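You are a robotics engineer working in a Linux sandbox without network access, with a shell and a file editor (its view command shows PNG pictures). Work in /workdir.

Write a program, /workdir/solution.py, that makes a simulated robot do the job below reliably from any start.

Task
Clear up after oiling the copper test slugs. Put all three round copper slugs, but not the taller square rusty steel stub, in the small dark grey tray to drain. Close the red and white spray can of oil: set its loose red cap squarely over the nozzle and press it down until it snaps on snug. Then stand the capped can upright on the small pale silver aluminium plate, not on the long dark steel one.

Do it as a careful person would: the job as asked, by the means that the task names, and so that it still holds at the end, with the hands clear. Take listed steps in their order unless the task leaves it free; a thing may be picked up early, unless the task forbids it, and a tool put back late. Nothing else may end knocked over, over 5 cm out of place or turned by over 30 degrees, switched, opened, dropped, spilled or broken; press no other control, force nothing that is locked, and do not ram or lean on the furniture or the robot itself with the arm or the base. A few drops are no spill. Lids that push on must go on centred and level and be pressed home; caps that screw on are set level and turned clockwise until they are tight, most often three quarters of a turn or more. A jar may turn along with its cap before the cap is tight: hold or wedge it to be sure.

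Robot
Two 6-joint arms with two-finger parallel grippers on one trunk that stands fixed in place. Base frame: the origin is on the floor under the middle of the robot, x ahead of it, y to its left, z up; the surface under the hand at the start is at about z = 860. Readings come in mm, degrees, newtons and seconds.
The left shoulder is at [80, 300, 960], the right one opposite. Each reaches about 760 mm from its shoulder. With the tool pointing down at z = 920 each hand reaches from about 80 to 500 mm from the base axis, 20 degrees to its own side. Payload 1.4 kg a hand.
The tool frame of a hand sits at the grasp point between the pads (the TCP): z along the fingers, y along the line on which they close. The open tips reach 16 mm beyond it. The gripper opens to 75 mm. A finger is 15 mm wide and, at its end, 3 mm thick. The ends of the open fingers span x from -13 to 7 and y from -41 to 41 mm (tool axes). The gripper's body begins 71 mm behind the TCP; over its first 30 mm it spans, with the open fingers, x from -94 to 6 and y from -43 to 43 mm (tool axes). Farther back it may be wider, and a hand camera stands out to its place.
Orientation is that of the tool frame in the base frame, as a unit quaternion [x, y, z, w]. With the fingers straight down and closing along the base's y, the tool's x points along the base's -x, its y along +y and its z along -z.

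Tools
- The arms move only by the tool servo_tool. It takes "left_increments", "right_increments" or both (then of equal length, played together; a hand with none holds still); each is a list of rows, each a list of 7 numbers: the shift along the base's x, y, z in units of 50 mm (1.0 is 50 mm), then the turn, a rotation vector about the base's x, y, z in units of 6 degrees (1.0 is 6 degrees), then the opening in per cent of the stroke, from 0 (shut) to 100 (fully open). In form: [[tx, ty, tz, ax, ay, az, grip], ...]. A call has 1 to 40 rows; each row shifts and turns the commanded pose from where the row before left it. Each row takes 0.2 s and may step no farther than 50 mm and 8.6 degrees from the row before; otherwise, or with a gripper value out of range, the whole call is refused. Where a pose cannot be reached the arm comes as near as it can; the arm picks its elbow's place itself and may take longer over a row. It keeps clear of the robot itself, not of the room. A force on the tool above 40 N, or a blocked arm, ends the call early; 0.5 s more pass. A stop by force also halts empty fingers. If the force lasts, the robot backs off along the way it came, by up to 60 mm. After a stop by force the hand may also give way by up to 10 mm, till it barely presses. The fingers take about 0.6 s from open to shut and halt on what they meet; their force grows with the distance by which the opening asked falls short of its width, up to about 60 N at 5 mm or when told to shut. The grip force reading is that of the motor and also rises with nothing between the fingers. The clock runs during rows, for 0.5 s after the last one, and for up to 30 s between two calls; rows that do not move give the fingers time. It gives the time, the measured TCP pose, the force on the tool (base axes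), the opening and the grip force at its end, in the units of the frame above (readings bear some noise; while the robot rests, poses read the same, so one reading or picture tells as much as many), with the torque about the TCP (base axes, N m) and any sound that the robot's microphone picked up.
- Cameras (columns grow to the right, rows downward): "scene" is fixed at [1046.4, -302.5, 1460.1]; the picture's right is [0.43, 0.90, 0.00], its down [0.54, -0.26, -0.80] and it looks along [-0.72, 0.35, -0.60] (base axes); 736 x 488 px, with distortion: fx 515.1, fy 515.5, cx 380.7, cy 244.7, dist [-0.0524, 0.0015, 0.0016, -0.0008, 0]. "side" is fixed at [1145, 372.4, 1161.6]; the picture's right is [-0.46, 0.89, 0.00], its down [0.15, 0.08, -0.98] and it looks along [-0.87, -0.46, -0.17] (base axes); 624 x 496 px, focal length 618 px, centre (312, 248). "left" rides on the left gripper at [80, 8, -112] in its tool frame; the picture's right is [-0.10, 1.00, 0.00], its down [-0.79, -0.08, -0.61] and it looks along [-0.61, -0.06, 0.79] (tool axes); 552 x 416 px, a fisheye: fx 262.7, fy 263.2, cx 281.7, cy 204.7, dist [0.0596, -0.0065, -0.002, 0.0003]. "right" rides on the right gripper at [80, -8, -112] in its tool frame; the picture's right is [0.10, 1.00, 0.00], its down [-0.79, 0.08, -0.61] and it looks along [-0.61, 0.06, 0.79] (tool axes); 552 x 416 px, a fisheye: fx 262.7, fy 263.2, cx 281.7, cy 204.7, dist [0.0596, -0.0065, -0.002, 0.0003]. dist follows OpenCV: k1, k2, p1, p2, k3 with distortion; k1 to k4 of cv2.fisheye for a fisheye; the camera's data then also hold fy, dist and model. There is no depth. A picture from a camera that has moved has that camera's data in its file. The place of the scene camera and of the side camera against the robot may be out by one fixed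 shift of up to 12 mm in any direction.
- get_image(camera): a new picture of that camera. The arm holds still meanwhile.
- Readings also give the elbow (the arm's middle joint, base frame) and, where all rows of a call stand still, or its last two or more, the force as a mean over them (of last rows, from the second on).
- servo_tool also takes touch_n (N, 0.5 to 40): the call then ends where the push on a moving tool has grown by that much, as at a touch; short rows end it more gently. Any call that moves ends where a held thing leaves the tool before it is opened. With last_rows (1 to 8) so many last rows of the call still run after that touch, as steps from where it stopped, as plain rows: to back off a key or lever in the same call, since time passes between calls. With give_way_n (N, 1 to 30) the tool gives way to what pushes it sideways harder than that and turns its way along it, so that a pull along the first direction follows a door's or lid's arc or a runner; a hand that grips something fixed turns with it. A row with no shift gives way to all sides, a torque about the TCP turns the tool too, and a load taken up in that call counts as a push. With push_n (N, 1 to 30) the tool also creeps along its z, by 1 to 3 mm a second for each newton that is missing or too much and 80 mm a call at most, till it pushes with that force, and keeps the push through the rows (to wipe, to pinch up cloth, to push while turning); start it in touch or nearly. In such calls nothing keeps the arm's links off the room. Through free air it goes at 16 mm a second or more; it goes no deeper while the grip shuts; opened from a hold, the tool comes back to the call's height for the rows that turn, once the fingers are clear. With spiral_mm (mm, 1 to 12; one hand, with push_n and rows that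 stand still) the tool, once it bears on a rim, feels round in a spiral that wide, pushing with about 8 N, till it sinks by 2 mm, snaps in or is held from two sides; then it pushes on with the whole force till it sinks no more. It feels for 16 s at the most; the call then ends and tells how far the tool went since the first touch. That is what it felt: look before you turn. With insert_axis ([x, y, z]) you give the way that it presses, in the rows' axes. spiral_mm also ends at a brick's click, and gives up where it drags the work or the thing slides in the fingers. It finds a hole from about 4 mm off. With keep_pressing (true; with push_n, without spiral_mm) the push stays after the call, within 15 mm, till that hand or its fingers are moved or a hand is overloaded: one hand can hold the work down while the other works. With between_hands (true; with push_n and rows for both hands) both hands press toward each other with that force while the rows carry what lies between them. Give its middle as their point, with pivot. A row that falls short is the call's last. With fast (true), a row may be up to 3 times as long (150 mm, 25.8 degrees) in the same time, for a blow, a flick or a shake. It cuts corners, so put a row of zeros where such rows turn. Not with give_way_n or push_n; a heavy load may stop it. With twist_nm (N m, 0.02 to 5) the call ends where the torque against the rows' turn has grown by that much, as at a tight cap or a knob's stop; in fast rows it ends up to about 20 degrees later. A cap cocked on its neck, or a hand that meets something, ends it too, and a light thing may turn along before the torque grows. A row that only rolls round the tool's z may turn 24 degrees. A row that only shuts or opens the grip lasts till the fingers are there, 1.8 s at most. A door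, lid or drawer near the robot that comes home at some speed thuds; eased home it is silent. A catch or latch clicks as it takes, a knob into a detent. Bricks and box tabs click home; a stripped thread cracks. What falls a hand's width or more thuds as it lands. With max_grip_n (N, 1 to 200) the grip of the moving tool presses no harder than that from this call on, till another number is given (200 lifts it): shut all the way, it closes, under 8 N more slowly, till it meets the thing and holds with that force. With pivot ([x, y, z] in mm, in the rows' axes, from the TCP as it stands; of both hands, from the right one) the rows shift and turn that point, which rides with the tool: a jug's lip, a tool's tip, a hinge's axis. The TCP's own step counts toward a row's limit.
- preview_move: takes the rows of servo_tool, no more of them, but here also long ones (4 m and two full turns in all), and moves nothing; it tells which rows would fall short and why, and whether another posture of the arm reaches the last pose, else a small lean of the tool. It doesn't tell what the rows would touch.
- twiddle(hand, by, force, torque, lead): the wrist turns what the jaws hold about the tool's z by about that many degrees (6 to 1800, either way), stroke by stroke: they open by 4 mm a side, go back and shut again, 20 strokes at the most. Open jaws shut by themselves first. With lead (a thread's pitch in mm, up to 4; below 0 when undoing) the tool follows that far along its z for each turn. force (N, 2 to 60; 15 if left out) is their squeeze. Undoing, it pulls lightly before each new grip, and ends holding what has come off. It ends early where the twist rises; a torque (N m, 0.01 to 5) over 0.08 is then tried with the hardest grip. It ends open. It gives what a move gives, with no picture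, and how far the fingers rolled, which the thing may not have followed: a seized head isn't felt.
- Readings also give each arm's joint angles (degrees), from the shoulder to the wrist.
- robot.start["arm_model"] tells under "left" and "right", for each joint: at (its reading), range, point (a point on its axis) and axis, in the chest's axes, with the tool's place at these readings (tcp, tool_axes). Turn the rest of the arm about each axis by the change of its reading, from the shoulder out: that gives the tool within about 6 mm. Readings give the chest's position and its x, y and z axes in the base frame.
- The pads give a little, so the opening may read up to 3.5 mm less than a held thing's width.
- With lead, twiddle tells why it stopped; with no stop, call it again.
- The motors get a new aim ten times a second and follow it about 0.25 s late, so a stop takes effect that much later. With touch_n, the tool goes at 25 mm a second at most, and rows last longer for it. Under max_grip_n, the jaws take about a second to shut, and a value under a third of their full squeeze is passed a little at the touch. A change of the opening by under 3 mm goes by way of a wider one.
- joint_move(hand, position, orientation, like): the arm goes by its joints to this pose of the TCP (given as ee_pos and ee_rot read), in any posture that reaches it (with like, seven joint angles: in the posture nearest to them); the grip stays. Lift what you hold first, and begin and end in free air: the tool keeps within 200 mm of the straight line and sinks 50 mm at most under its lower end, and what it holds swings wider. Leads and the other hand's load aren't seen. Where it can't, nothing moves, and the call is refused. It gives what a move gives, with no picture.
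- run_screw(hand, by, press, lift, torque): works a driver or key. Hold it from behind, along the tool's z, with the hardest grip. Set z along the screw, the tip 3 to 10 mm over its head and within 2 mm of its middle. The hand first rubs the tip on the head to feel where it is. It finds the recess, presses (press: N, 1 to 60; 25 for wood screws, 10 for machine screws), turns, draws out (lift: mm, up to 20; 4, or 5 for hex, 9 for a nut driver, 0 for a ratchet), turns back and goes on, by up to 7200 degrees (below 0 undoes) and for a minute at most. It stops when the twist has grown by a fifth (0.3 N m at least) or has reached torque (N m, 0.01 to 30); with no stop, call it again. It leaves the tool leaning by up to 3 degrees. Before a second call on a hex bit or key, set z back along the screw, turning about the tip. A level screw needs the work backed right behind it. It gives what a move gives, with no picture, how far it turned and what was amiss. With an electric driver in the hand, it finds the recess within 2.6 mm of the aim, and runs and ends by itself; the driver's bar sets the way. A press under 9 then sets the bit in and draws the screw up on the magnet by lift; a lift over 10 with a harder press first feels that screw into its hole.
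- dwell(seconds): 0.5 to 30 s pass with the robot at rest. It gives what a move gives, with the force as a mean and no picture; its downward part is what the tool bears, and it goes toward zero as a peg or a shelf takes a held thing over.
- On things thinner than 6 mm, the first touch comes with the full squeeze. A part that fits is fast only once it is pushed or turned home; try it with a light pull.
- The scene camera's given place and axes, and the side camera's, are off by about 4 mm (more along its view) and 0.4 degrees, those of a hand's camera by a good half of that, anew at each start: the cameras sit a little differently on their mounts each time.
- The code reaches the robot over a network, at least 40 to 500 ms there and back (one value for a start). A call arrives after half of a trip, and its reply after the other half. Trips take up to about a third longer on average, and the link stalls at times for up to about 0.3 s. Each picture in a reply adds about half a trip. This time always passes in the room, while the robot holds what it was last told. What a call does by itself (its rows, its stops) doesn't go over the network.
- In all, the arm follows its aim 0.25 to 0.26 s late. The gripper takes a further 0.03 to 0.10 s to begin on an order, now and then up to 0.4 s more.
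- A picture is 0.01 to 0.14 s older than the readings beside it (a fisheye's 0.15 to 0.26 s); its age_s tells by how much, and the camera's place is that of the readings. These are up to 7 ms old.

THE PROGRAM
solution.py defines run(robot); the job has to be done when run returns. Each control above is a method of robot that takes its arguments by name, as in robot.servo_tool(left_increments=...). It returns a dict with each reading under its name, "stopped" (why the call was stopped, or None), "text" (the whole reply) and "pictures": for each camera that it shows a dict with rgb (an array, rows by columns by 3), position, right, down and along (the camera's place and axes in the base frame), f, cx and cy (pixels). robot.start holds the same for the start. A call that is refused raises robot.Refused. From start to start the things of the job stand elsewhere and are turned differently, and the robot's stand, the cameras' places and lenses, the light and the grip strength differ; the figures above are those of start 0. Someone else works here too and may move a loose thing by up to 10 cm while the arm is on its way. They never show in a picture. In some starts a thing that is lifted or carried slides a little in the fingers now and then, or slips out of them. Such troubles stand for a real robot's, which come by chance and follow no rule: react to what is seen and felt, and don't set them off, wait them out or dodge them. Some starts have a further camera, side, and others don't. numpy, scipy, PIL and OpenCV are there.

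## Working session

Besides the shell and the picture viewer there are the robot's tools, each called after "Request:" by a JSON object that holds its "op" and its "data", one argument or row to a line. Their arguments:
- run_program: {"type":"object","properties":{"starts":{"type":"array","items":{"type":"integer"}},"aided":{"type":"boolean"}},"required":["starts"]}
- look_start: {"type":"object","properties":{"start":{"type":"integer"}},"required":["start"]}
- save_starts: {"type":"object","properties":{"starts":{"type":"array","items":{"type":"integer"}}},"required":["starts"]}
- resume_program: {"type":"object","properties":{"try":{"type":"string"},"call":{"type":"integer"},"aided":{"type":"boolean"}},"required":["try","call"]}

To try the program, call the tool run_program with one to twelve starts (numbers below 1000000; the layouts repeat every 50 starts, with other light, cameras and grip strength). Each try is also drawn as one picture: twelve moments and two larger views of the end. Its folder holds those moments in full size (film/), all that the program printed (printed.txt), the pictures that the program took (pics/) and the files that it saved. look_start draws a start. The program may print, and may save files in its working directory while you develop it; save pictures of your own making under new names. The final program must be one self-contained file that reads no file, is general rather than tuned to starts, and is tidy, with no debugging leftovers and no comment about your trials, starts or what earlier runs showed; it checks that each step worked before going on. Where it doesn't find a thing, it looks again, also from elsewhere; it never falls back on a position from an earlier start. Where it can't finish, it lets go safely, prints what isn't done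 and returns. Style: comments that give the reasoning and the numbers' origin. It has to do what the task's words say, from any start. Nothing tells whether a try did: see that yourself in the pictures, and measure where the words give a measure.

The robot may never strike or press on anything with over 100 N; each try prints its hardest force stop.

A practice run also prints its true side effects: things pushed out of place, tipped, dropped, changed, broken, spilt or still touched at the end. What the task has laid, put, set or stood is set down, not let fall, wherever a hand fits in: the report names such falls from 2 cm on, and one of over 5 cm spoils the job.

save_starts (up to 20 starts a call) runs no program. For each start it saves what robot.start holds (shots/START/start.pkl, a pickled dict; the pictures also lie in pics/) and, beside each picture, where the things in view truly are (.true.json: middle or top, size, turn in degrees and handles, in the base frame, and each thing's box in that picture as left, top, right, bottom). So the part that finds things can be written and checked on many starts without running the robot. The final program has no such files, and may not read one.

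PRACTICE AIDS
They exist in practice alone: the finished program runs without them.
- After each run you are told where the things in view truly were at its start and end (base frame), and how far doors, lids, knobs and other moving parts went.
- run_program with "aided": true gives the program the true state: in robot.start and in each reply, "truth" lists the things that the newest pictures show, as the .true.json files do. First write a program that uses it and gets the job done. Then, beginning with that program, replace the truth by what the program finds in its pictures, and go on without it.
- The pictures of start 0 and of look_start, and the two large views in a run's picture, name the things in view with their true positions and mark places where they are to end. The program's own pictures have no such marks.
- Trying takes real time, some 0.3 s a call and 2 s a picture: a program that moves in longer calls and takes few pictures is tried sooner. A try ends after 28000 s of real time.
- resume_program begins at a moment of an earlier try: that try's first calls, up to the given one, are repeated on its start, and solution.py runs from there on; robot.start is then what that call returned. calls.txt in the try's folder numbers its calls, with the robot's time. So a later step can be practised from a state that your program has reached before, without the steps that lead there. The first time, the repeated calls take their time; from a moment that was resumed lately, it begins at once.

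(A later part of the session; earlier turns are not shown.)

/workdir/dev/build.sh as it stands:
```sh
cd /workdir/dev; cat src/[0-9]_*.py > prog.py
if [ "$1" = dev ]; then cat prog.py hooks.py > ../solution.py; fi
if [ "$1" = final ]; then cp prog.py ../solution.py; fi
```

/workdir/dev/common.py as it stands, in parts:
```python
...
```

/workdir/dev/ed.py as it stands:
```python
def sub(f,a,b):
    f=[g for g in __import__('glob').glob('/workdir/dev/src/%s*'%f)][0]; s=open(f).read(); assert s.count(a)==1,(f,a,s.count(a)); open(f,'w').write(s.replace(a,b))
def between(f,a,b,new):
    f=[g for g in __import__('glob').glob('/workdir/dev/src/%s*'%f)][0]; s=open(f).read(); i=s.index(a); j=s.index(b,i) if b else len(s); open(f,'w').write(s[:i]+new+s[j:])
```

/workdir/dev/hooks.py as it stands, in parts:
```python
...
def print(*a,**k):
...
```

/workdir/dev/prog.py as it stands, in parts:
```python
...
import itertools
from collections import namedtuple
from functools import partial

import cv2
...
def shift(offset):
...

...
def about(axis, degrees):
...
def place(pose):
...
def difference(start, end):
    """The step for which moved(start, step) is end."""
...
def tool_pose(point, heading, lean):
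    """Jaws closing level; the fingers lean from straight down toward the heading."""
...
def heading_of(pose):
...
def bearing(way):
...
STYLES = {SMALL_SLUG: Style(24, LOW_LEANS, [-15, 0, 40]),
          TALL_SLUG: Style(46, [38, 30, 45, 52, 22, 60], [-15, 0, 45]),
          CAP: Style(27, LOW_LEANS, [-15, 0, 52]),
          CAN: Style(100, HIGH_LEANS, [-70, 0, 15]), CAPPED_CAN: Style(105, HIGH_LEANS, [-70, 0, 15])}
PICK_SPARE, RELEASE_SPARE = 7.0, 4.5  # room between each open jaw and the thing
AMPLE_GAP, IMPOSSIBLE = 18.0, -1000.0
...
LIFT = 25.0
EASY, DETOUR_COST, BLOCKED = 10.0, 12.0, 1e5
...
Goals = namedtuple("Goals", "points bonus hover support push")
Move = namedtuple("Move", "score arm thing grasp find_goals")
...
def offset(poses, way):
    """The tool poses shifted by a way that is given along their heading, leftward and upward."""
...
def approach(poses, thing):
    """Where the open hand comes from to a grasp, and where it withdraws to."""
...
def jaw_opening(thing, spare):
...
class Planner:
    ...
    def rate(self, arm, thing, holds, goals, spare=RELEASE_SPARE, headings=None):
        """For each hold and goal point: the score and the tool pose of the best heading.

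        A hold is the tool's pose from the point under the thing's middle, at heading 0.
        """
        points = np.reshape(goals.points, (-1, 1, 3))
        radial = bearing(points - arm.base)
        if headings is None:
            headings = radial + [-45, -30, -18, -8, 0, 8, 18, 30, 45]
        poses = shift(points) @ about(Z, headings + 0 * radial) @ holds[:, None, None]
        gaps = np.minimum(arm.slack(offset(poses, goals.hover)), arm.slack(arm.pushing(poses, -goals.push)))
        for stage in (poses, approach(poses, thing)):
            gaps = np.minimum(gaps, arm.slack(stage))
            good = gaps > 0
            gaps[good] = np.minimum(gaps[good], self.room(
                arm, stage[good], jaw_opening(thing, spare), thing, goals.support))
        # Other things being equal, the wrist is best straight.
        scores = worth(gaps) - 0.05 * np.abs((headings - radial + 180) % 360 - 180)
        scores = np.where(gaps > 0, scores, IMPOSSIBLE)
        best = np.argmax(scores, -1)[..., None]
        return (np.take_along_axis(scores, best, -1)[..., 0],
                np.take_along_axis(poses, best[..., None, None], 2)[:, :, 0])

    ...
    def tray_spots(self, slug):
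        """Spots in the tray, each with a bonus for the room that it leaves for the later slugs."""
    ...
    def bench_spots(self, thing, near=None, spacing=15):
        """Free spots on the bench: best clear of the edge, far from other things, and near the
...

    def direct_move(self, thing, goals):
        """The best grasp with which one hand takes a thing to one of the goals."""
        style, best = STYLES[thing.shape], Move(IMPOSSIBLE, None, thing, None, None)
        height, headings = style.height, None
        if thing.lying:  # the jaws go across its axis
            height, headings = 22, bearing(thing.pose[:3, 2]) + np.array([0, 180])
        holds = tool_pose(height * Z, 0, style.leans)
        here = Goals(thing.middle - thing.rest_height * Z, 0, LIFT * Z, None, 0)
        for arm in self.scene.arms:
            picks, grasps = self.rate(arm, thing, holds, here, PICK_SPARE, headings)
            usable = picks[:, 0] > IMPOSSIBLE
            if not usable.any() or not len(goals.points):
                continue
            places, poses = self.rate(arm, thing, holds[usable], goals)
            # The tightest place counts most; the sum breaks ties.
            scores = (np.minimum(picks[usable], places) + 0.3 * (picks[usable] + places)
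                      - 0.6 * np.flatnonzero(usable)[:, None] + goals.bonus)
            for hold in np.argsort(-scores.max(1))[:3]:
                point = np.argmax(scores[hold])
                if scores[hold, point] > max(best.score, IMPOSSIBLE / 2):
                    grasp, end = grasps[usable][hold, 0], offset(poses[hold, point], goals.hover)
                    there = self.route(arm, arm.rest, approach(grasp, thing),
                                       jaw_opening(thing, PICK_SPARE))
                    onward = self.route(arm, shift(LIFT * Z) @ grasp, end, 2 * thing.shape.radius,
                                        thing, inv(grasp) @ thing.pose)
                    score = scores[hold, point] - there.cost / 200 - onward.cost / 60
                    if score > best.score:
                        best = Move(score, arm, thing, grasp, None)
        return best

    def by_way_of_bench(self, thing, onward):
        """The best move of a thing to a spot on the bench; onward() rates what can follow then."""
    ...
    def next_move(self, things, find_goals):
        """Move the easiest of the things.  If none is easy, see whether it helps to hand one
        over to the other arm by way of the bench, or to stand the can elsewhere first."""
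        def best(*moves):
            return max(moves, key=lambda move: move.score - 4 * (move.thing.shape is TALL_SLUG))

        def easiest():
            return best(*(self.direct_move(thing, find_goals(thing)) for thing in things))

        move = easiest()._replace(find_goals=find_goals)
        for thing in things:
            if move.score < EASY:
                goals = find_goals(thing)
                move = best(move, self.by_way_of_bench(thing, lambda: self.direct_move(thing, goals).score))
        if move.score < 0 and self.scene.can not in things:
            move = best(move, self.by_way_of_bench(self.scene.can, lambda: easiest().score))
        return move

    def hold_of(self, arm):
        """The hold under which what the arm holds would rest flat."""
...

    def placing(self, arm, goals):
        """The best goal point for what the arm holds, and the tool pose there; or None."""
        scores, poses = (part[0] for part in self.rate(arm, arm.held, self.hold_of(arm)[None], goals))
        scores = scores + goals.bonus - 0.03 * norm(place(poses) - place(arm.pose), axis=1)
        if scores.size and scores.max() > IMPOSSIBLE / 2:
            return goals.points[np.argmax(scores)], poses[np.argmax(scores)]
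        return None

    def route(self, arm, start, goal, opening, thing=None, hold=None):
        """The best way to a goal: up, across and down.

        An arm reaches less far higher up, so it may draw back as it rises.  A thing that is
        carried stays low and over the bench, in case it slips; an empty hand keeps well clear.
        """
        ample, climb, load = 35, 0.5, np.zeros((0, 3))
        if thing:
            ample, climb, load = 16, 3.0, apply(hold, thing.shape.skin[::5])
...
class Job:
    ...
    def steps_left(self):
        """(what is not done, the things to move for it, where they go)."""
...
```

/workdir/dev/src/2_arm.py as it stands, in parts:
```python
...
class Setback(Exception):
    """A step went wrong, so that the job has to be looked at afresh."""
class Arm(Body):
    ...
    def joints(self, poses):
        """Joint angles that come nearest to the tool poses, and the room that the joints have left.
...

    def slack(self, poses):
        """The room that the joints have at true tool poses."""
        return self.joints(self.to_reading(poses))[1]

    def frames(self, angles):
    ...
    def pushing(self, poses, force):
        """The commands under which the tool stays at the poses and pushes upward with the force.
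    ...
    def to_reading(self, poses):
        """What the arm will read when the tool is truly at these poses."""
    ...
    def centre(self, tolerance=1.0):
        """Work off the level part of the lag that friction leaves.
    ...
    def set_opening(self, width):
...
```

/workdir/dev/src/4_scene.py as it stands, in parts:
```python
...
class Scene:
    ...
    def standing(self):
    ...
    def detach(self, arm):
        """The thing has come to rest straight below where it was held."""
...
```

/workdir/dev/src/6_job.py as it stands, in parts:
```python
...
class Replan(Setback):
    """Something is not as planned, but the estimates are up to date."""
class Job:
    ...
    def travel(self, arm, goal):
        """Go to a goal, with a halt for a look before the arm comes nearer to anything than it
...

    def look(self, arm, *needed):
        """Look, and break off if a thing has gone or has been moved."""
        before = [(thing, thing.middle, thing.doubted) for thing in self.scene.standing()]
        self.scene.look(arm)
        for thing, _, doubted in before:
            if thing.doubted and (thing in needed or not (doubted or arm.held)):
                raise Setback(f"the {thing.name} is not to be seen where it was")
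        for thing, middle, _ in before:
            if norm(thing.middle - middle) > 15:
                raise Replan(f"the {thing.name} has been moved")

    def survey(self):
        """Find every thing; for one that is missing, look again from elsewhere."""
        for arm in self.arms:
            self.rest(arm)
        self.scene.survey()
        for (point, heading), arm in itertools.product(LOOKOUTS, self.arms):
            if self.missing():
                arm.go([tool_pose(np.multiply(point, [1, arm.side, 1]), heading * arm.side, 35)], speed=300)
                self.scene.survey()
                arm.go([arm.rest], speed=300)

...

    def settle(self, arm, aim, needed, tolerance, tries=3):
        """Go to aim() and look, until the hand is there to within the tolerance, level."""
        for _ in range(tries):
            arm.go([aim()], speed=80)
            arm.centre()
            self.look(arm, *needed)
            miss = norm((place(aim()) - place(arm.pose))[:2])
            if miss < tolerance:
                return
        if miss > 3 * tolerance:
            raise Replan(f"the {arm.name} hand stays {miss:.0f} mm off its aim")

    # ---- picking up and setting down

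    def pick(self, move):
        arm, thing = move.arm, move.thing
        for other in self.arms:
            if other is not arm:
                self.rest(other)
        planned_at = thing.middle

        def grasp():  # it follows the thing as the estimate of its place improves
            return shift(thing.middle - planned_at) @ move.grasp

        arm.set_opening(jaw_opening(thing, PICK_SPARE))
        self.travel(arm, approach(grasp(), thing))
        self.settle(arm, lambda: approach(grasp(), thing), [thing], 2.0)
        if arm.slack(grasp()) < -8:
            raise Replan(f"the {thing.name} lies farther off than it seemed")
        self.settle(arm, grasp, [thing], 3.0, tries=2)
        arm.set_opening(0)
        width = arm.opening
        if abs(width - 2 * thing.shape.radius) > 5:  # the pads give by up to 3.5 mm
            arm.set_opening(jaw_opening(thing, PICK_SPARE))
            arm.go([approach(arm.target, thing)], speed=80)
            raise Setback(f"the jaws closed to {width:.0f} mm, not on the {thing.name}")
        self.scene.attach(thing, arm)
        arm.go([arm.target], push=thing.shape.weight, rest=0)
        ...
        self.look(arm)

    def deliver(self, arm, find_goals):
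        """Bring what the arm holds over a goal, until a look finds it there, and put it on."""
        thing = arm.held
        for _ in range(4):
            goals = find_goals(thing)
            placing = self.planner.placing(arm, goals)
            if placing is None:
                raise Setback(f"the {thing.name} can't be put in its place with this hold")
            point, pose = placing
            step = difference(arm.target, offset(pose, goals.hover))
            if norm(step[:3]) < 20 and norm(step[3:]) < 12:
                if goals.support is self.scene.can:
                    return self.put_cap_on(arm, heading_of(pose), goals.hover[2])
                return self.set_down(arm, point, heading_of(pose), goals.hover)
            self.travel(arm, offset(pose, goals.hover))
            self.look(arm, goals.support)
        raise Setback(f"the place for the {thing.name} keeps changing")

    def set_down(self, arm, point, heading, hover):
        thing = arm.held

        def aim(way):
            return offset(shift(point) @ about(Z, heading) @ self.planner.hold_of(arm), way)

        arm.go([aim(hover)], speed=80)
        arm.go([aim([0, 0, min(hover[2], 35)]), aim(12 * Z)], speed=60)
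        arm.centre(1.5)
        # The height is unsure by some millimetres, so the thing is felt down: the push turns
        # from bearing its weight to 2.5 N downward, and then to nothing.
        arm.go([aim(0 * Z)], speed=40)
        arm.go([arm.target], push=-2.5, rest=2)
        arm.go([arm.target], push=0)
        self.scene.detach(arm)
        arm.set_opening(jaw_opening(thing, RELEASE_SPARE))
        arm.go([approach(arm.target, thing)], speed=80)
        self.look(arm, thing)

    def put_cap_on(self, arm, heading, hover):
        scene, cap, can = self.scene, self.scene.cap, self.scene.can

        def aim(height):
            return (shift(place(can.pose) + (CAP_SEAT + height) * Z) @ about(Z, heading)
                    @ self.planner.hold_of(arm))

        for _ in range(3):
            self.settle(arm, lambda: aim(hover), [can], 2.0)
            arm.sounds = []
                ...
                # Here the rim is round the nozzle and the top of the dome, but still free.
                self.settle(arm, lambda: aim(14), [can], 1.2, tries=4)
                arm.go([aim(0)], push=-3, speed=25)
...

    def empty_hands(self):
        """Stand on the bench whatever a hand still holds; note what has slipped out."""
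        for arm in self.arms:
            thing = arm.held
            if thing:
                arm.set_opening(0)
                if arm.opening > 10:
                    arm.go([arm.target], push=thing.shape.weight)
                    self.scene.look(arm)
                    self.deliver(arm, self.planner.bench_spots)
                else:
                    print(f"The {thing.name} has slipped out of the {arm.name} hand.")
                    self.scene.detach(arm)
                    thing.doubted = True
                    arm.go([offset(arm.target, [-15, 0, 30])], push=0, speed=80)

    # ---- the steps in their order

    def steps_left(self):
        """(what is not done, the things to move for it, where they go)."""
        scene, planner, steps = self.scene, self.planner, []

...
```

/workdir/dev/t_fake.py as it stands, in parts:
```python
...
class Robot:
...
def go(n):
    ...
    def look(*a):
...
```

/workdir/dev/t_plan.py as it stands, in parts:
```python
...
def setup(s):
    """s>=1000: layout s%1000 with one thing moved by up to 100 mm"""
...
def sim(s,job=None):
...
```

```bash
cd /workdir/dev; export OMP_NUM_THREADS=1 OPENBLAS_NUM_THREADS=1; python - <<'E'
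from ed import *
sub('1',"from collections import namedtuple\n","from collections import namedtuple\nfrom contextlib import suppress\n")
between('5','    def placing(self','    def route(self',
'''    def placing(self, arm, goals):
        """The best tool pose for putting what the arm holds on a goal, or None.

        Where the reach runs out, leaning the hand farther gains 3 mm a degree.  A slug or
        the can rocks back from 6 degrees, but the cap has to go on level.
        """
        tilts = np.array([0] if goals.support is self.scene.can else [0, 3, 6])
        scores, poses = self.rate(arm, arm.held, about(Y, -tilts) @ self.hold_of(arm), goals)
        scores += goals.bonus - 3 * tilts[:, None] - 0.03 * norm(place(poses) - place(arm.pose), axis=-1)
        if scores.size and scores.max() > IMPOSSIBLE / 2:
            return poses.reshape(-1, 4, 4)[np.argmax(scores)]
        return None

''')
between('6','    def look(self, arm, *needed):','    def survey(self):',
'''    def look(self, arm, needed=None, trusted=None):
        """Look, and break off if a thing has been moved, or if one that matters has gone."""
        before = [(thing, thing.middle, thing.doubted) for thing in self.scene.standing()]
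        self.scene.look(arm)
        for thing, _, doubted in before:
            matters = thing is needed or not (doubted or arm.held or thing is trusted)
            if thing.doubted and matters:
                raise Setback(f"the {thing.name} is not to be seen where it was")
        for thing, middle, _ in before:
            if norm(thing.middle - middle) > 15:
                raise Replan(f"the {thing.name} has been moved")

''')
between('6','    def settle(self','    # ---- picking up',
'''    def settle(self, arm, aim, tolerance, tries=3, **things):
        """Go to aim() and look, until the hand is there to within the tolerance, level."""
        for _ in range(tries):
            arm.go([aim()], speed=80)
            arm.centre()
            self.look(arm, **things)
            miss = norm((place(aim()) - place(arm.pose))[:2])
            if miss < tolerance:
                return
        if miss > 3 * tolerance:
            raise Replan(f"the {arm.name} hand stays {miss:.0f} mm off its aim")

''')
sub('6','''        self.settle(arm, lambda: approach(grasp(), thing), [thing], 2.0)
        if arm.slack(grasp()) < -8:
            raise Replan(f"the {thing.name} lies farther off than it seemed")
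        self.settle(arm, grasp, [thing], 3.0, tries=2)
''','''        self.look(arm, thing)
        if arm.slack(grasp()) < -2:
            raise Replan(f"the {thing.name} lies farther off than it seemed")
        arm.go([approach(grasp(), thing)], speed=80)
        self.settle(arm, lambda: approach(grasp(), thing), 2.0, needed=thing)
        # Friction leaves a sinking hand about 4 mm high.  Between the fingers the thing is in
        # deep shadow, so there the jaws are the better judge of it.
        self.settle(arm, lambda: shift(-3 * Z) @ grasp(), 3.0, tries=2, trusted=thing)
''')
between('6','    def deliver(self','    def put_cap_on',
'''    def deliver(self, arm, find_goals):
        """Bring what the arm holds over a goal, until a look finds it there, and put it on."""
        thing = arm.held
        for _ in range(4):
            goals = find_goals(thing)
            pose = self.planner.placing(arm, goals)
            if pose is None:
                raise Setback(f"the {thing.name} can't be put in its place with this hold")
            step = difference(arm.target, offset(pose, goals.hover))
            if norm(step[:3]) < 20 and norm(step[3:]) < 12:
                if goals.support is self.scene.can:
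                    return self.put_cap_on(arm, heading_of(pose), goals.hover[2])
                return self.set_down(arm, pose, goals.hover)
            self.travel(arm, offset(pose, goals.hover))
            self.look(arm, goals.support)
        raise Setback(f"the place for the {thing.name} keeps changing")

    def set_down(self, arm, pose, hover):
        thing = arm.held
        arm.go([offset(pose, hover)], speed=80)
        arm.go([shift(height * Z) @ pose for height in (min(hover[2], 35), 12)], speed=60)
        arm.centre(1.5)
        # The height is unsure by some millimetres, so the thing is felt down: the push turns
        # from bearing its weight to 2.5 N downward, and then to nothing.
        arm.go([pose], speed=40)
        arm.go([arm.target], push=-2.5, rest=2)
        arm.go([arm.target], push=0)
        self.scene.detach(arm)
        arm.set_opening(jaw_opening(thing, RELEASE_SPARE))
        arm.go([approach(arm.target, thing)], speed=80)
        self.look(arm, thing)

''')
sub('6',"self.settle(arm, lambda: aim(hover), [can], 2.0)","self.settle(arm, lambda: aim(hover), 2.0, needed=can)")
sub('6',"self.settle(arm, lambda: aim(14), [can], 1.2, tries=4)","self.settle(arm, lambda: aim(14), 1.2, tries=4, needed=can)")
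between('6','    def empty_hands(self):','    # ---- the steps in',
'''    def empty_hands(self):
        """Stand on the bench whatever a hand still holds; note what has slipped out."""
        for arm in self.arms:
            thing = arm.held
            if not thing:
                continue
            with suppress(Setback):  # after a slip the jaws may still be closing
                arm.set_opening(0)
            if arm.opening < 3:
                print(f"The {thing.name} has slipped out of the {arm.name} hand.")
                self.scene.detach(arm)
                thing.doubted = True
                arm.go([offset(arm.target, [-15, 0, 30])], push=0, speed=80)
                continue
            # What hangs by a narrower part, such as the can by its valve, is not carried far.
            near, arm.held_width = thing.middle if arm.slipped else None, arm.opening
            arm.go([arm.target], push=thing.shape.weight)
            self.scene.look(arm)
            self.deliver(arm, partial(self.planner.bench_spots, near=near))

''')
E
grep -n "def travel" -A22 src/6_job.py | head -5; cat t_fake.py; cat t_plan.py
```

```text
27:    def travel(self, arm, goal):
28-        """Go to a goal, with a halt for a look before the arm comes nearer to anything than it
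29-        is sure of its own place."""
30-        thing = arm.held
31-        for halts_left in (3, 2, 1, 0):
"""Kinematic stand-in: exercises the job logic, with perception replaced by the truth."""
import sys,time,io,contextlib
from common import *
import prog; from prog import *
from t_detect import NAMES
class Robot:
    class Refused(Exception): pass
    def __init__(s,n):
        s.start=load(n); s.r={k:v for k,v in s.start.items() if k!='pictures'}; T=truth(n); s.calls=0; s.rows=0; s.capped=False
        s.P={h:shift(s.r[h+'_ee_pos'])@turn(Rotation.from_quat(s.r[h+'_ee_rot']).as_rotvec(degrees=True)) for h in('left','right')}
        s.T={k:shift([*T[v]['centre'][:2],860])@about(Z,T[v].get('yaw') or 0) for k,v in {**NAMES,'first small slug':'medium copper slug','second small slug':'short copper slug'}.items()}
        s.held={}; s.cmd=dict(s.P)
    def servo_tool(s,**k):
        s.calls+=1; s.r=dict(s.r,stopped=None,heard=None)
        for h in s.P:
            rows=k.get(h+'_increments')
            if not rows: continue
            assert len(rows)<=40
            for r in rows:
                r=np.array(r); assert norm(r[:3])<=1 and norm(r[3:6])*6<=8.6 and 0<=r[6]<=100; s.rows+=1
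                s.cmd[h]=moved(s.cmd[h],np.r_[r[:3]*50,r[3:6]*6])
            a=next(a for a in s.job.arms if a.name==h); s.P[h]=s.last_aim
            if h in s.held: s.T[s.held[h][0]]=s.P[h]@s.held[h][1]
            w=r[6]*.75
            if h in s.held and w>s.held[h][2]: del s.held[h]
            if w==0 and h not in s.held:
                for t in s.job.scene.things:
                    if t.shape.radius and t.at(s.T[t.name]).distance(place(s.P[h]))<0: s.held[h]=(t.name,inv(s.P[h])@s.T[t.name],2*t.shape.radius)
            if h in s.held:
                w=s.held[h][2]
                if s.held[h][0]=='cap' and s.last_push<-11: s.r['heard']='snap'
            s.r.update({h+'_ee_pos':place(s.P[h]),h+'_ee_rot':Rotation.from_matrix(s.P[h][:3,:3]).as_quat(),h+'_opening':w})
        return s.r
def go(n):
    rb=Robot(n); job=rb.job=Job(rb); sc=job.scene; t0=time.time(); looks=[0]
    g=Arm.go
    def go_(a,poses,speed=150.,push=None,rest=1):
        rb.last_aim=a.to_reading(np.reshape(poses,(-1,4,4)))[-1]; rb.last_push=a.push if push is None else push; g(a,poses,speed,push,rest)
    def look(*a):
        looks[0]+=1
        for t in sc.things: t.pose=rb.T[t.name]; t.doubted=False
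        sc.edge=sc.edge or sc.cap.middle[0]-78
    Arm.go=go_; sc.look=sc.survey=look
    o=Arm.set_opening
    def so(a,w,**k): rb.last_aim=a.reading; o(a,w,**k)
    Arm.set_opening=so
    out=io.StringIO()
    try:
        with contextlib.redirect_stdout(out): job.begin(); job.work()
    finally: Arm.go=g; Arm.set_opening=o
    return n,[x[0] for x in job.steps_left()],rb.calls,'%.0fs robot'%(rb.rows*.2+rb.calls*.5),looks[0],'%.0fs'%(time.time()-t0),out.getvalue()[:300]
if __name__=='__main__':
    from multiprocessing import Pool
    for r in Pool(2).imap(go,eval(sys.argv[1])): print(r)
import sys,time
from common import *
import prog; from prog import *
from t_detect import NAMES,Fake
def setup(s):
    """s>=1000: layout s%1000 with one thing moved by up to 100 mm"""
    job=Job(Fake(load(s%1000))); sc=job.scene; T=truth(s%1000)
    for t in sc.things:
        n=NAMES.get(t.name) or ('medium copper slug' if 'first' in t.name else 'short copper slug')
        sc.put(t,shift([*T[n]['centre'][:2],860])@about(Z,T[n].get('yaw') or 0),1)
    for a in sc.arms: a.pose=a.reading=a.rest
    sc.edge=sc.cap.middle[0]-78; job.planner.mark_ground(); job.note=''
    if s>=1000:
        rng=np.random.default_rng(s); edge=sc.edge; t=[*sc.slugs,sc.cap,sc.can][rng.integers(5)]
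        for _ in range(200):
            p=place(t.pose)+about(Z,rng.uniform(0,360))[:3,0]*rng.uniform(40,100)
            if job.planner.room_for(t,p[None])[0]>15 and p[0]>edge+t.shape.radius+10 and not sc.tray.covers(p,0): t.pose=shift(p); job.note='[%s->%d,%d]'%(t.name[:3],p[0],p[1]); break
    return job
def sim(s,job=None):
    job=job or setup(s); sc=job.scene; pl=job.planner; out=[job.note]; t0=time.time(); worst=99; hi=0
    def trav(a,g):
        nonlocal worst
        c,w,gp=pl.route(a,a.pose,g,a.opening,a.held,a.held and a.held.local); m=gp.min() if c<BLOCKED else -50; worst=min(worst,m); h=max(p[2,3] for p in w)-min(g[2,3],a.pose[2,3]); a.pose=a.reading=g; return m,h
    for k in range(12):
        st=job.steps_left()
        if not st: break
        _,things,fg=st[0]
        mv=pl.next_move(things,fg)
        if mv.score<-500: out.append('IMPOSSIBLE '+things[0].name); worst=-99; break
        a,t=mv.arm,mv.thing; relay=mv.find_goals!=fg
        for o in sc.arms:
            if o is not a and o.pose is not o.rest: trav(o,o.rest)
        a.reply=dict(a.reply); a.reply[a.name+'_opening']=jaw_opening(t,7)
        r1=trav(a,approach(mv.grasp,t)); g1=min(pl.room(a,mv.grasp[None],a.opening,t)[0],a.slack(mv.grasp))
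        a.pose=mv.grasp; sc.attach(t,a); a.pose=a.reading=shift(25*Z)@a.pose; a.reply[a.name+'_opening']=2*t.shape.radius
        G=mv.find_goals(t); pose=pl.placing(a,G)
        if pose is None: out.append('NOPLACE'); worst=-99; break
        pose=pose[1]; r2=trav(a,offset(pose,G.hover)); a.reply[a.name+'_opening']=jaw_opening(t,RELEASE_SPARE); a.pose=a.reading=pose; g2=min(pl.room(a,pose[None],a.opening,t,G.support)[0],a.slack(pose))
        if t is sc.cap and not relay: sc.things.remove(t); sc.can.shape=CAPPED_CAN; a.held=None
        else: sc.detach(a)
        a.pose=a.reading=approach(pose,t); worst=min(worst,g1,g2)
        out.append('%s%s:%s%d s%.0f g%.0f/%.0f r%.0f/%.0f^%.0f'%(t.name[:3],'~' if relay else '',a.name[0],180-tilt_of(mv.grasp)+.5,mv.score,g1,g2,r1[0],r2[0],r2[1]))
    for o in sc.arms:
        if o.pose is not o.rest: trav(o,o.rest)
    return s,worst,out,time.time()-t0
if __name__=='__main__':
    from multiprocessing import Pool
    R=Pool(2).map(sim,eval(sys.argv[1]),1)
    for s,w,out,t in R:
        if w<float(sys.argv[2]): print(s,'%.0f'%w,'|'.join(out),'%.0fs'%t)
    print(np.sort([r[1] for r in R]).round(),np.mean([len(r[2])-1 for r in R]),np.mean([r[3] for r in R]))
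```

```bash
cd /workdir/dev; export OMP_NUM_THREADS=1 OPENBLAS_NUM_THREADS=1; python - <<'E'
from ed import *
sub('6','''        self.look(arm, thing)
        if arm.slack(grasp()) < -2:
            raise Replan(f"the {thing.name} lies farther off than it seemed")
        arm.go([approach(grasp(), thing)], speed=80)
        self.settle(arm, lambda: approach(grasp(), thing), 2.0, needed=thing)
''','''        self.settle(arm, lambda: approach(grasp(), thing), 2.0, needed=thing)
        if arm.slack(grasp()) < -2:
            raise Replan(f"the {thing.name} lies farther off than it seemed")
''')
sub('2','''    def slack(self, poses):
        """The room that the joints have at true tool poses."""
        return self.joints(self.to_reading(poses))[1]
''','''    def slack(self, poses, push=0.0):
        """The room that the joints have at true tool poses, with an upward push."""
        readings = self.to_reading(poses)
        return self.joints(self.pushing(readings, push) if push else readings)[1]
''')
sub('5',"arm.slack(arm.pushing(poses, -goals.push))","arm.slack(poses, -goals.push)")
E
sed -i 's/pose=pose\[1\]; r2/r2/' t_plan.py; sh build.sh; timeout 570 python t_plan.py "range(40)" 5
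```

```text
4 2 |can~:r70 s-7 g41/41 r31/21^0|tal:r60 s6 g13/15 r21/18^32|fir:r50 s-8 g17/2 r19/15^32|sec~:l45 s-3 g27/29 r19/42^0|sec:r55 s6 g4/5 r20/9^32|cap~:l30 s10 g42/40 r18/45^0|cap:r50 s18 g20/41 r19/14^160|can:r70 s29 g45/45 r19/21^0 55s
11 4 |fir:r50 s6 g17/8 r19/18^32|sec:r50 s6 g17/4 r18/16^32|tal:l60 s14 g13/8 r21/19^32|cap~:l30 s10 g44/45 r18/45^0|cap:r38 s20 g28/45 r18/14^160|can:r70 s29 g45/45 r18/21^0 50s
13 -99 |sec:r50 s4 g18/12 r19/13^120|can~:l70 s9 g42/42 r31/33^40|fir:r50 s20 g18/11 r19/18^32|IMPOSSIBLE tall slug 77s
16 -0 |tal:l60 s-3 g11/15 r21/17^32|sec:l50 s-16 g7/2 r19/16^32|fir:l55 s1 g2/2 r13/15^32|cap~:l30 s6 g45/40 r-0/43^0|cap:r50 s18 g20/41 r19/14^160|can:r70 s29 g45/45 r19/21^0 26s
18 2 |fir:l50 s12 g15/14 r19/16^32|sec:l38 s9 g30/2 r18/9^32|tal:l52 s22 g22/12 r18/13^32|cap:l50 s18 g18/41 r19/14^160|can:r70 s29 g45/45 r31/21^0 30s
24 4 |tal:l52 s15 g31/15 r20/14^32|fir:l50 s8 g17/8 r19/16^32|sec:l55 s6 g4/8 r19/16^32|cap~:l30 s10 g41/45 r10/45^0|cap:r38 s20 g28/45 r18/14^160|can:r70 s29 g45/45 r18/21^0 27s
39 5 |sec:r38 s32 g17/24 r18/16^32|tal:r38 s29 g45/17 r19/17^32|fir:r55 s6 g5/5 r18/5^32|cap:r45 s19 g33/44 r17/14^160|can:r70 s29 g45/45 r19/21^0 11s
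[-99.  -0.   2.   2.   4.   4.   5.   6.   8.   8.   9.   9.   9.  10.
  10.  11.  11.  12.  12.  13.  13.  13.  13.  13.  13.  13.  14.  14.
  14.  14.  14.  14.  14.  14.  14.  14.  14.  14.  14.  14.] 5.35 17.53205376267433
```

```bash
cd /workdir/dev; export OMP_NUM_THREADS=1 OPENBLAS_NUM_THREADS=1; cat t_map.py; cat > /tmp/t13.py <<'E'
from t_plan import *
job=setup(int(sys.argv[1])); sc=job.scene; pl=job.planner
for t in sc.things: print(t.name,place(t.pose).round(),bearing(t.pose[:3,0]).round())
for t in sc.slugs:
    st=STYLES[t.shape]; holds=tool_pose(st.height*Z,0,st.leans); here=Goals(t.middle-t.rest_height*Z,0,LIFT*Z,None,0); G=pl.tray_spots(t)
    for a in sc.arms:
        print(t.name,a.name,st.leans,'pick',pl.rate(a,t,holds,here,PICK_SPARE)[0][:,0].round(),'place',pl.rate(a,t,holds,G)[0].max(1).round())
E
cp /tmp/t13.py t13.py; python t13.py 13; python t13.py 16
```

```text
import sys,cv2
from t_plan import *
ims=[]
for s in eval(sys.argv[1]):
    job=setup(s); sc=job.scene; im=np.full((420,560,3),255,np.uint8)
    def uv(p): return np.c_[280-p[...,1].ravel()*.7,420-(p[...,0].ravel()-300)*.7].round().astype(np.int32)
    for t in sc.things:
        h=cv2.convexHull(uv(apply(t.pose,t.shape.skin))); cv2.polylines(im,[h],True,(0,0,0)); cv2.putText(im,t.name[:3],tuple(uv(t.middle)[0].tolist()),0,.4,(200,0,0))
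    for a in sc.arms:
        for r in (600,675): cv2.circle(im,tuple(uv(a.base)[0].tolist()),int(r*.7),(0,160,0))
    cv2.putText(im,str(s),(5,25),0,.8,(0,0,255),2); ims.append(im); print(s,place(sc.tray.pose),round(bearing(sc.tray.pose[:3,0])))
sheet(ims,3,'/workdir/view/a.png')
can [ 503. -140.  860.] 88.0
cap [540. 166. 860.] -90.0
tall slug [664.  58. 860.] -29.0
first small slug [535. -44. 860.] -179.0
second small slug [517.  95. 860.] 63.0
tray [ 703. -135.  860.] -86.0
stub [646. 164. 860.] -80.0
plate [ 608. -266.  860.] 0.0
tall slug left [38, 30, 45, 52, 22, 60] pick [-1000. -1000. -1000.     1. -1000.    12.] place [-1000. -1000. -1000. -1000. -1000. -1000.]
tall slug right [38, 30, 45, 52, 22, 60] pick [-1000. -1000. -1000. -1000. -1000. -1000.] place [-1000. -1000.     9.    18. -1000.    16.]
first small slug left [30, 38, 20, 45, 50, 55] pick [-1000.    14. -1000.    18.    17.     4.] place [-1000. -1000. -1000. -1000. -1000. -1000.]
first small slug right [30, 38, 20, 45, 50, 55] pick [    8.    11. -1000.    11.    12.     3.] place [-1000. -1000. -1000.     9.    12.     9.]
second small slug left [30, 38, 20, 45, 50, 55] pick [ 9. 11. 10. 12. 12.  4.] place [-1000. -1000. -1000. -1000. -1000. -1000.]
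second small slug right [30, 38, 20, 45, 50, 55] pick [-1000.     9. -1000.    18.    18.     5.] place [-1000. -1000. -1000.     9.    12.     9.]
can [543. -99. 860.] 10.0
cap [590. 266. 860.] -90.0
tall slug [553. 117. 860.] -3.0
first small slug [611. 140. 860.] -80.0
second small slug [607.  91. 860.] 23.0
tray [700.  36. 860.] -90.0
stub [696. 264. 860.] -80.0
plate [ 656. -182.  860.] 108.0
tall slug left [38, 30, 45, 52, 22, 60] pick [18. 18. 18. 18.  6. 11.] place [-1000. -1000. -1000.    14. -1000.    15.]
tall slug right [38, 30, 45, 52, 22, 60] pick [-1000. -1000. -1000.    17. -1000.    13.] place [-1000. -1000. -1000. -1000. -1000.     6.]
first small slug left [30, 38, 20, 45, 50, 55] pick [    4.     4. -1000.    -0.    -7.    -5.] place [-1000. -1000. -1000.   -12.     1.     4.]
first small slug right [30, 38, 20, 45, 50, 55] pick [-1000. -1000. -1000. -1000. -1000. -1000.] place [-1000. -1000. -1000. -1000. -1000. -1000.]
second small slug left [30, 38, 20, 45, 50, 55] pick [-1000.     4. -1000.     4.    -1. -1000.] place [-1000. -1000. -1000.   -12.     1.     4.]
second small slug right [30, 38, 20, 45, 50, 55] pick [-1000. -1000. -1000. -1000. -1000.     3.] place [-1000. -1000. -1000. -1000. -1000. -1000.]
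```

```bash
cd /workdir/dev; export OMP_NUM_THREADS=1 OPENBLAS_NUM_THREADS=1; cat > t13b.py <<'E'
from t_plan import *
s=int(sys.argv[1]); job=setup(s); print(sim(s,job)); sc=job.scene; pl=job.planner
for t in sc.things: print(t.name,place(t.pose).round(),bearing(t.pose[:3,0]).round())
for t in job.steps_left()[0][1]:
    st=STYLES[t.shape]; holds=tool_pose(st.height*Z,0,st.leans); here=Goals(t.middle-t.rest_height*Z,0,LIFT*Z,None,0); G=job.steps_left()[0][2](t)
    for a in sc.arms:
        print(t.name,a.name,st.leans,'pick',pl.rate(a,t,holds,here,PICK_SPARE)[0][:,0].round(),'place',pl.rate(a,t,holds,G)[0].max(1).round())
    print(pl.bench_spots(t,spacing=45).points)
E
python t13b.py 13
```

```text
(13, -99, ['', 'sec:r50 s4 g18/12 r19/13^120', 'can~:l70 s9 g42/42 r31/33^40', 'fir:r50 s20 g18/11 r19/18^32', 'IMPOSSIBLE tall slug'], 92.33714747428894)
can [554.  40. 860.] 105.0
cap [540. 166. 860.] -90.0
tall slug [664.  58. 860.] -29.0
first small slug [ 687. -101.  864.] 170.0
second small slug [ 691. -162.  864.] 35.0
tray [ 703. -135.  860.] -86.0
stub [646. 164. 860.] -80.0
plate [ 608. -266.  860.] 0.0
tall slug left [38, 30, 45, 52, 22, 60] pick [-1000. -1000. -1000. -1000. -1000. -1000.] place [-1000. -1000. -1000. -1000. -1000. -1000.]
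tall slug right [38, 30, 45, 52, 22, 60] pick [-1000. -1000. -1000. -1000. -1000. -1000.] place [-1000. -1000. -1000. -1000. -1000.    17.]
[[ 493. -320.  860.]
 [ 493. -275.  860.]
 [ 493. -230.  860.]
 [ 493. -185.  860.]
 [ 493. -140.  860.]
 [ 493.  -95.  860.]
 [ 493.  -50.  860.]
 [ 493.   -5.  860.]
 [ 493.   85.  860.]
 [ 538. -140.  860.]
 [ 538.  -95.  860.]
 [ 538.  -50.  860.]
 [ 583. -140.  860.]
 [ 583.  -95.  860.]
 [ 583.  -50.  860.]
 [ 628.   -5.  860.]
 [ 628.   40.  860.]]
```

```bash
cd /workdir/dev; export OMP_NUM_THREADS=1 OPENBLAS_NUM_THREADS=1; python - <<'E'
from ed import *
between('5','    def direct_move(self','            usable = picks',
'''    def grasps(self, arm, thing):
        """For each of the thing's leans: the hold, and the score and pose of the best grasp."""
        style = STYLES[thing.shape]
        height, headings = style.height, None
        if thing.lying:  # the jaws go across its axis
            height, headings = 22, bearing(thing.pose[:3, 2]) + np.array([0, 180])
        holds = tool_pose(height * Z, 0, style.leans)
        here = Goals(thing.middle - thing.rest_height * Z, 0, LIFT * Z, None, 0)
        return holds, *self.rate(arm, thing, holds, here, PICK_SPARE, headings)

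    def direct_move(self, thing, goals):
        """The best grasp with which one hand takes a thing to one of the goals."""
        best = Move(IMPOSSIBLE, None, thing, None, None)
        for arm in self.scene.arms:
            holds, picks, grasps = self.grasps(arm, thing)
''')
sub('5','''        move = easiest()._replace(find_goals=find_goals)
''','''        def prospects():
            """The can must not bar any of the things where it is stood."""
            picks = np.array([max(self.grasps(arm, thing)[1].max() for arm in self.scene.arms)
                              for thing in things])
            return max(easiest().score, picks.max() - 2 * DETOUR_COST) - 20 * np.sum(picks < 0)

        move = easiest()._replace(find_goals=find_goals)
''')
sub('5',"self.by_way_of_bench(self.scene.can, lambda: easiest().score))","self.by_way_of_bench(self.scene.can, prospects))")
E
sh build.sh; timeout 570 python t_plan.py "[13,16,4,11,17,28]" 50
```

```text
13 4 |sec:r50 s4 g18/12 r19/13^120|fir:r55 s-1 g5/4 r14/9^120|tal~:l52 s8 g14/34 r20/26^0|tal:r60 s16 g14/16 r21/14^100|cap~:l30 s11 g40/45 r18/45^0|cap:r38 s20 g45/45 r18/14^160|can:r70 s29 g45/45 r18/21^0 115s
16 -0 |tal:l60 s-3 g11/15 r21/17^32|sec:l50 s-16 g7/2 r19/16^32|fir:l55 s1 g2/2 r13/15^32|cap~:l30 s6 g45/40 r-0/43^0|cap:r50 s18 g20/41 r19/14^160|can:r70 s29 g45/45 r19/21^0 32s
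4 2 |can~:r70 s-7 g41/41 r31/21^0|tal:r60 s6 g13/15 r21/18^32|fir:r50 s-8 g17/2 r19/15^32|sec~:l45 s-3 g27/29 r19/42^0|sec:r55 s6 g4/5 r20/9^32|cap~:l30 s10 g42/40 r18/45^0|cap:r50 s18 g20/41 r19/14^160|can:r70 s29 g45/45 r19/21^0 64s
11 4 |fir:r50 s6 g17/8 r19/18^32|sec:r50 s6 g17/4 r18/16^32|tal:l60 s14 g13/8 r21/19^32|cap~:l30 s10 g44/45 r18/45^0|cap:r38 s20 g28/45 r18/14^160|can:r70 s29 g45/45 r18/21^0 58s
17 9 |tal:l52 s21 g23/17 r20/17^32|fir:r38 s8 g42/10 r18/15^120|sec~:l50 s4 g15/17 r19/15^80|sec:r45 s17 g30/9 r19/13^32|cap:l50 s18 g20/41 r19/14^160|can:r70 s28 g45/45 r31/21^0 58s
28 10 |sec:r38 s25 g25/18 r18/17^100|tal:l60 s19 g12/14 r21/17^32|fir:r45 s12 g10/16 r19/12^100|cap~:l30 s11 g41/45 r18/45^0|cap:r30 s20 g30/45 r18/14^160|can:r70 s28 g45/45 r18/21^0 34s
[-0.  2.  4.  4.  9. 10.] 6.5 60.2423220872879
```

```bash
cd /workdir/dev; export OMP_NUM_THREADS=1 OPENBLAS_NUM_THREADS=1; sh build.sh dev; python t_fake.py "[0,1]"; (nohup nice -n 19 python t_plan.py "range(1000,1040)" 3 > /tmp/plan_pert.txt 2>&1 &)
```

```text
(0, [], 102, '151s robot', 48, '9s', '')
(1, [], 138, '208s robot', 70, '16s', '')
```

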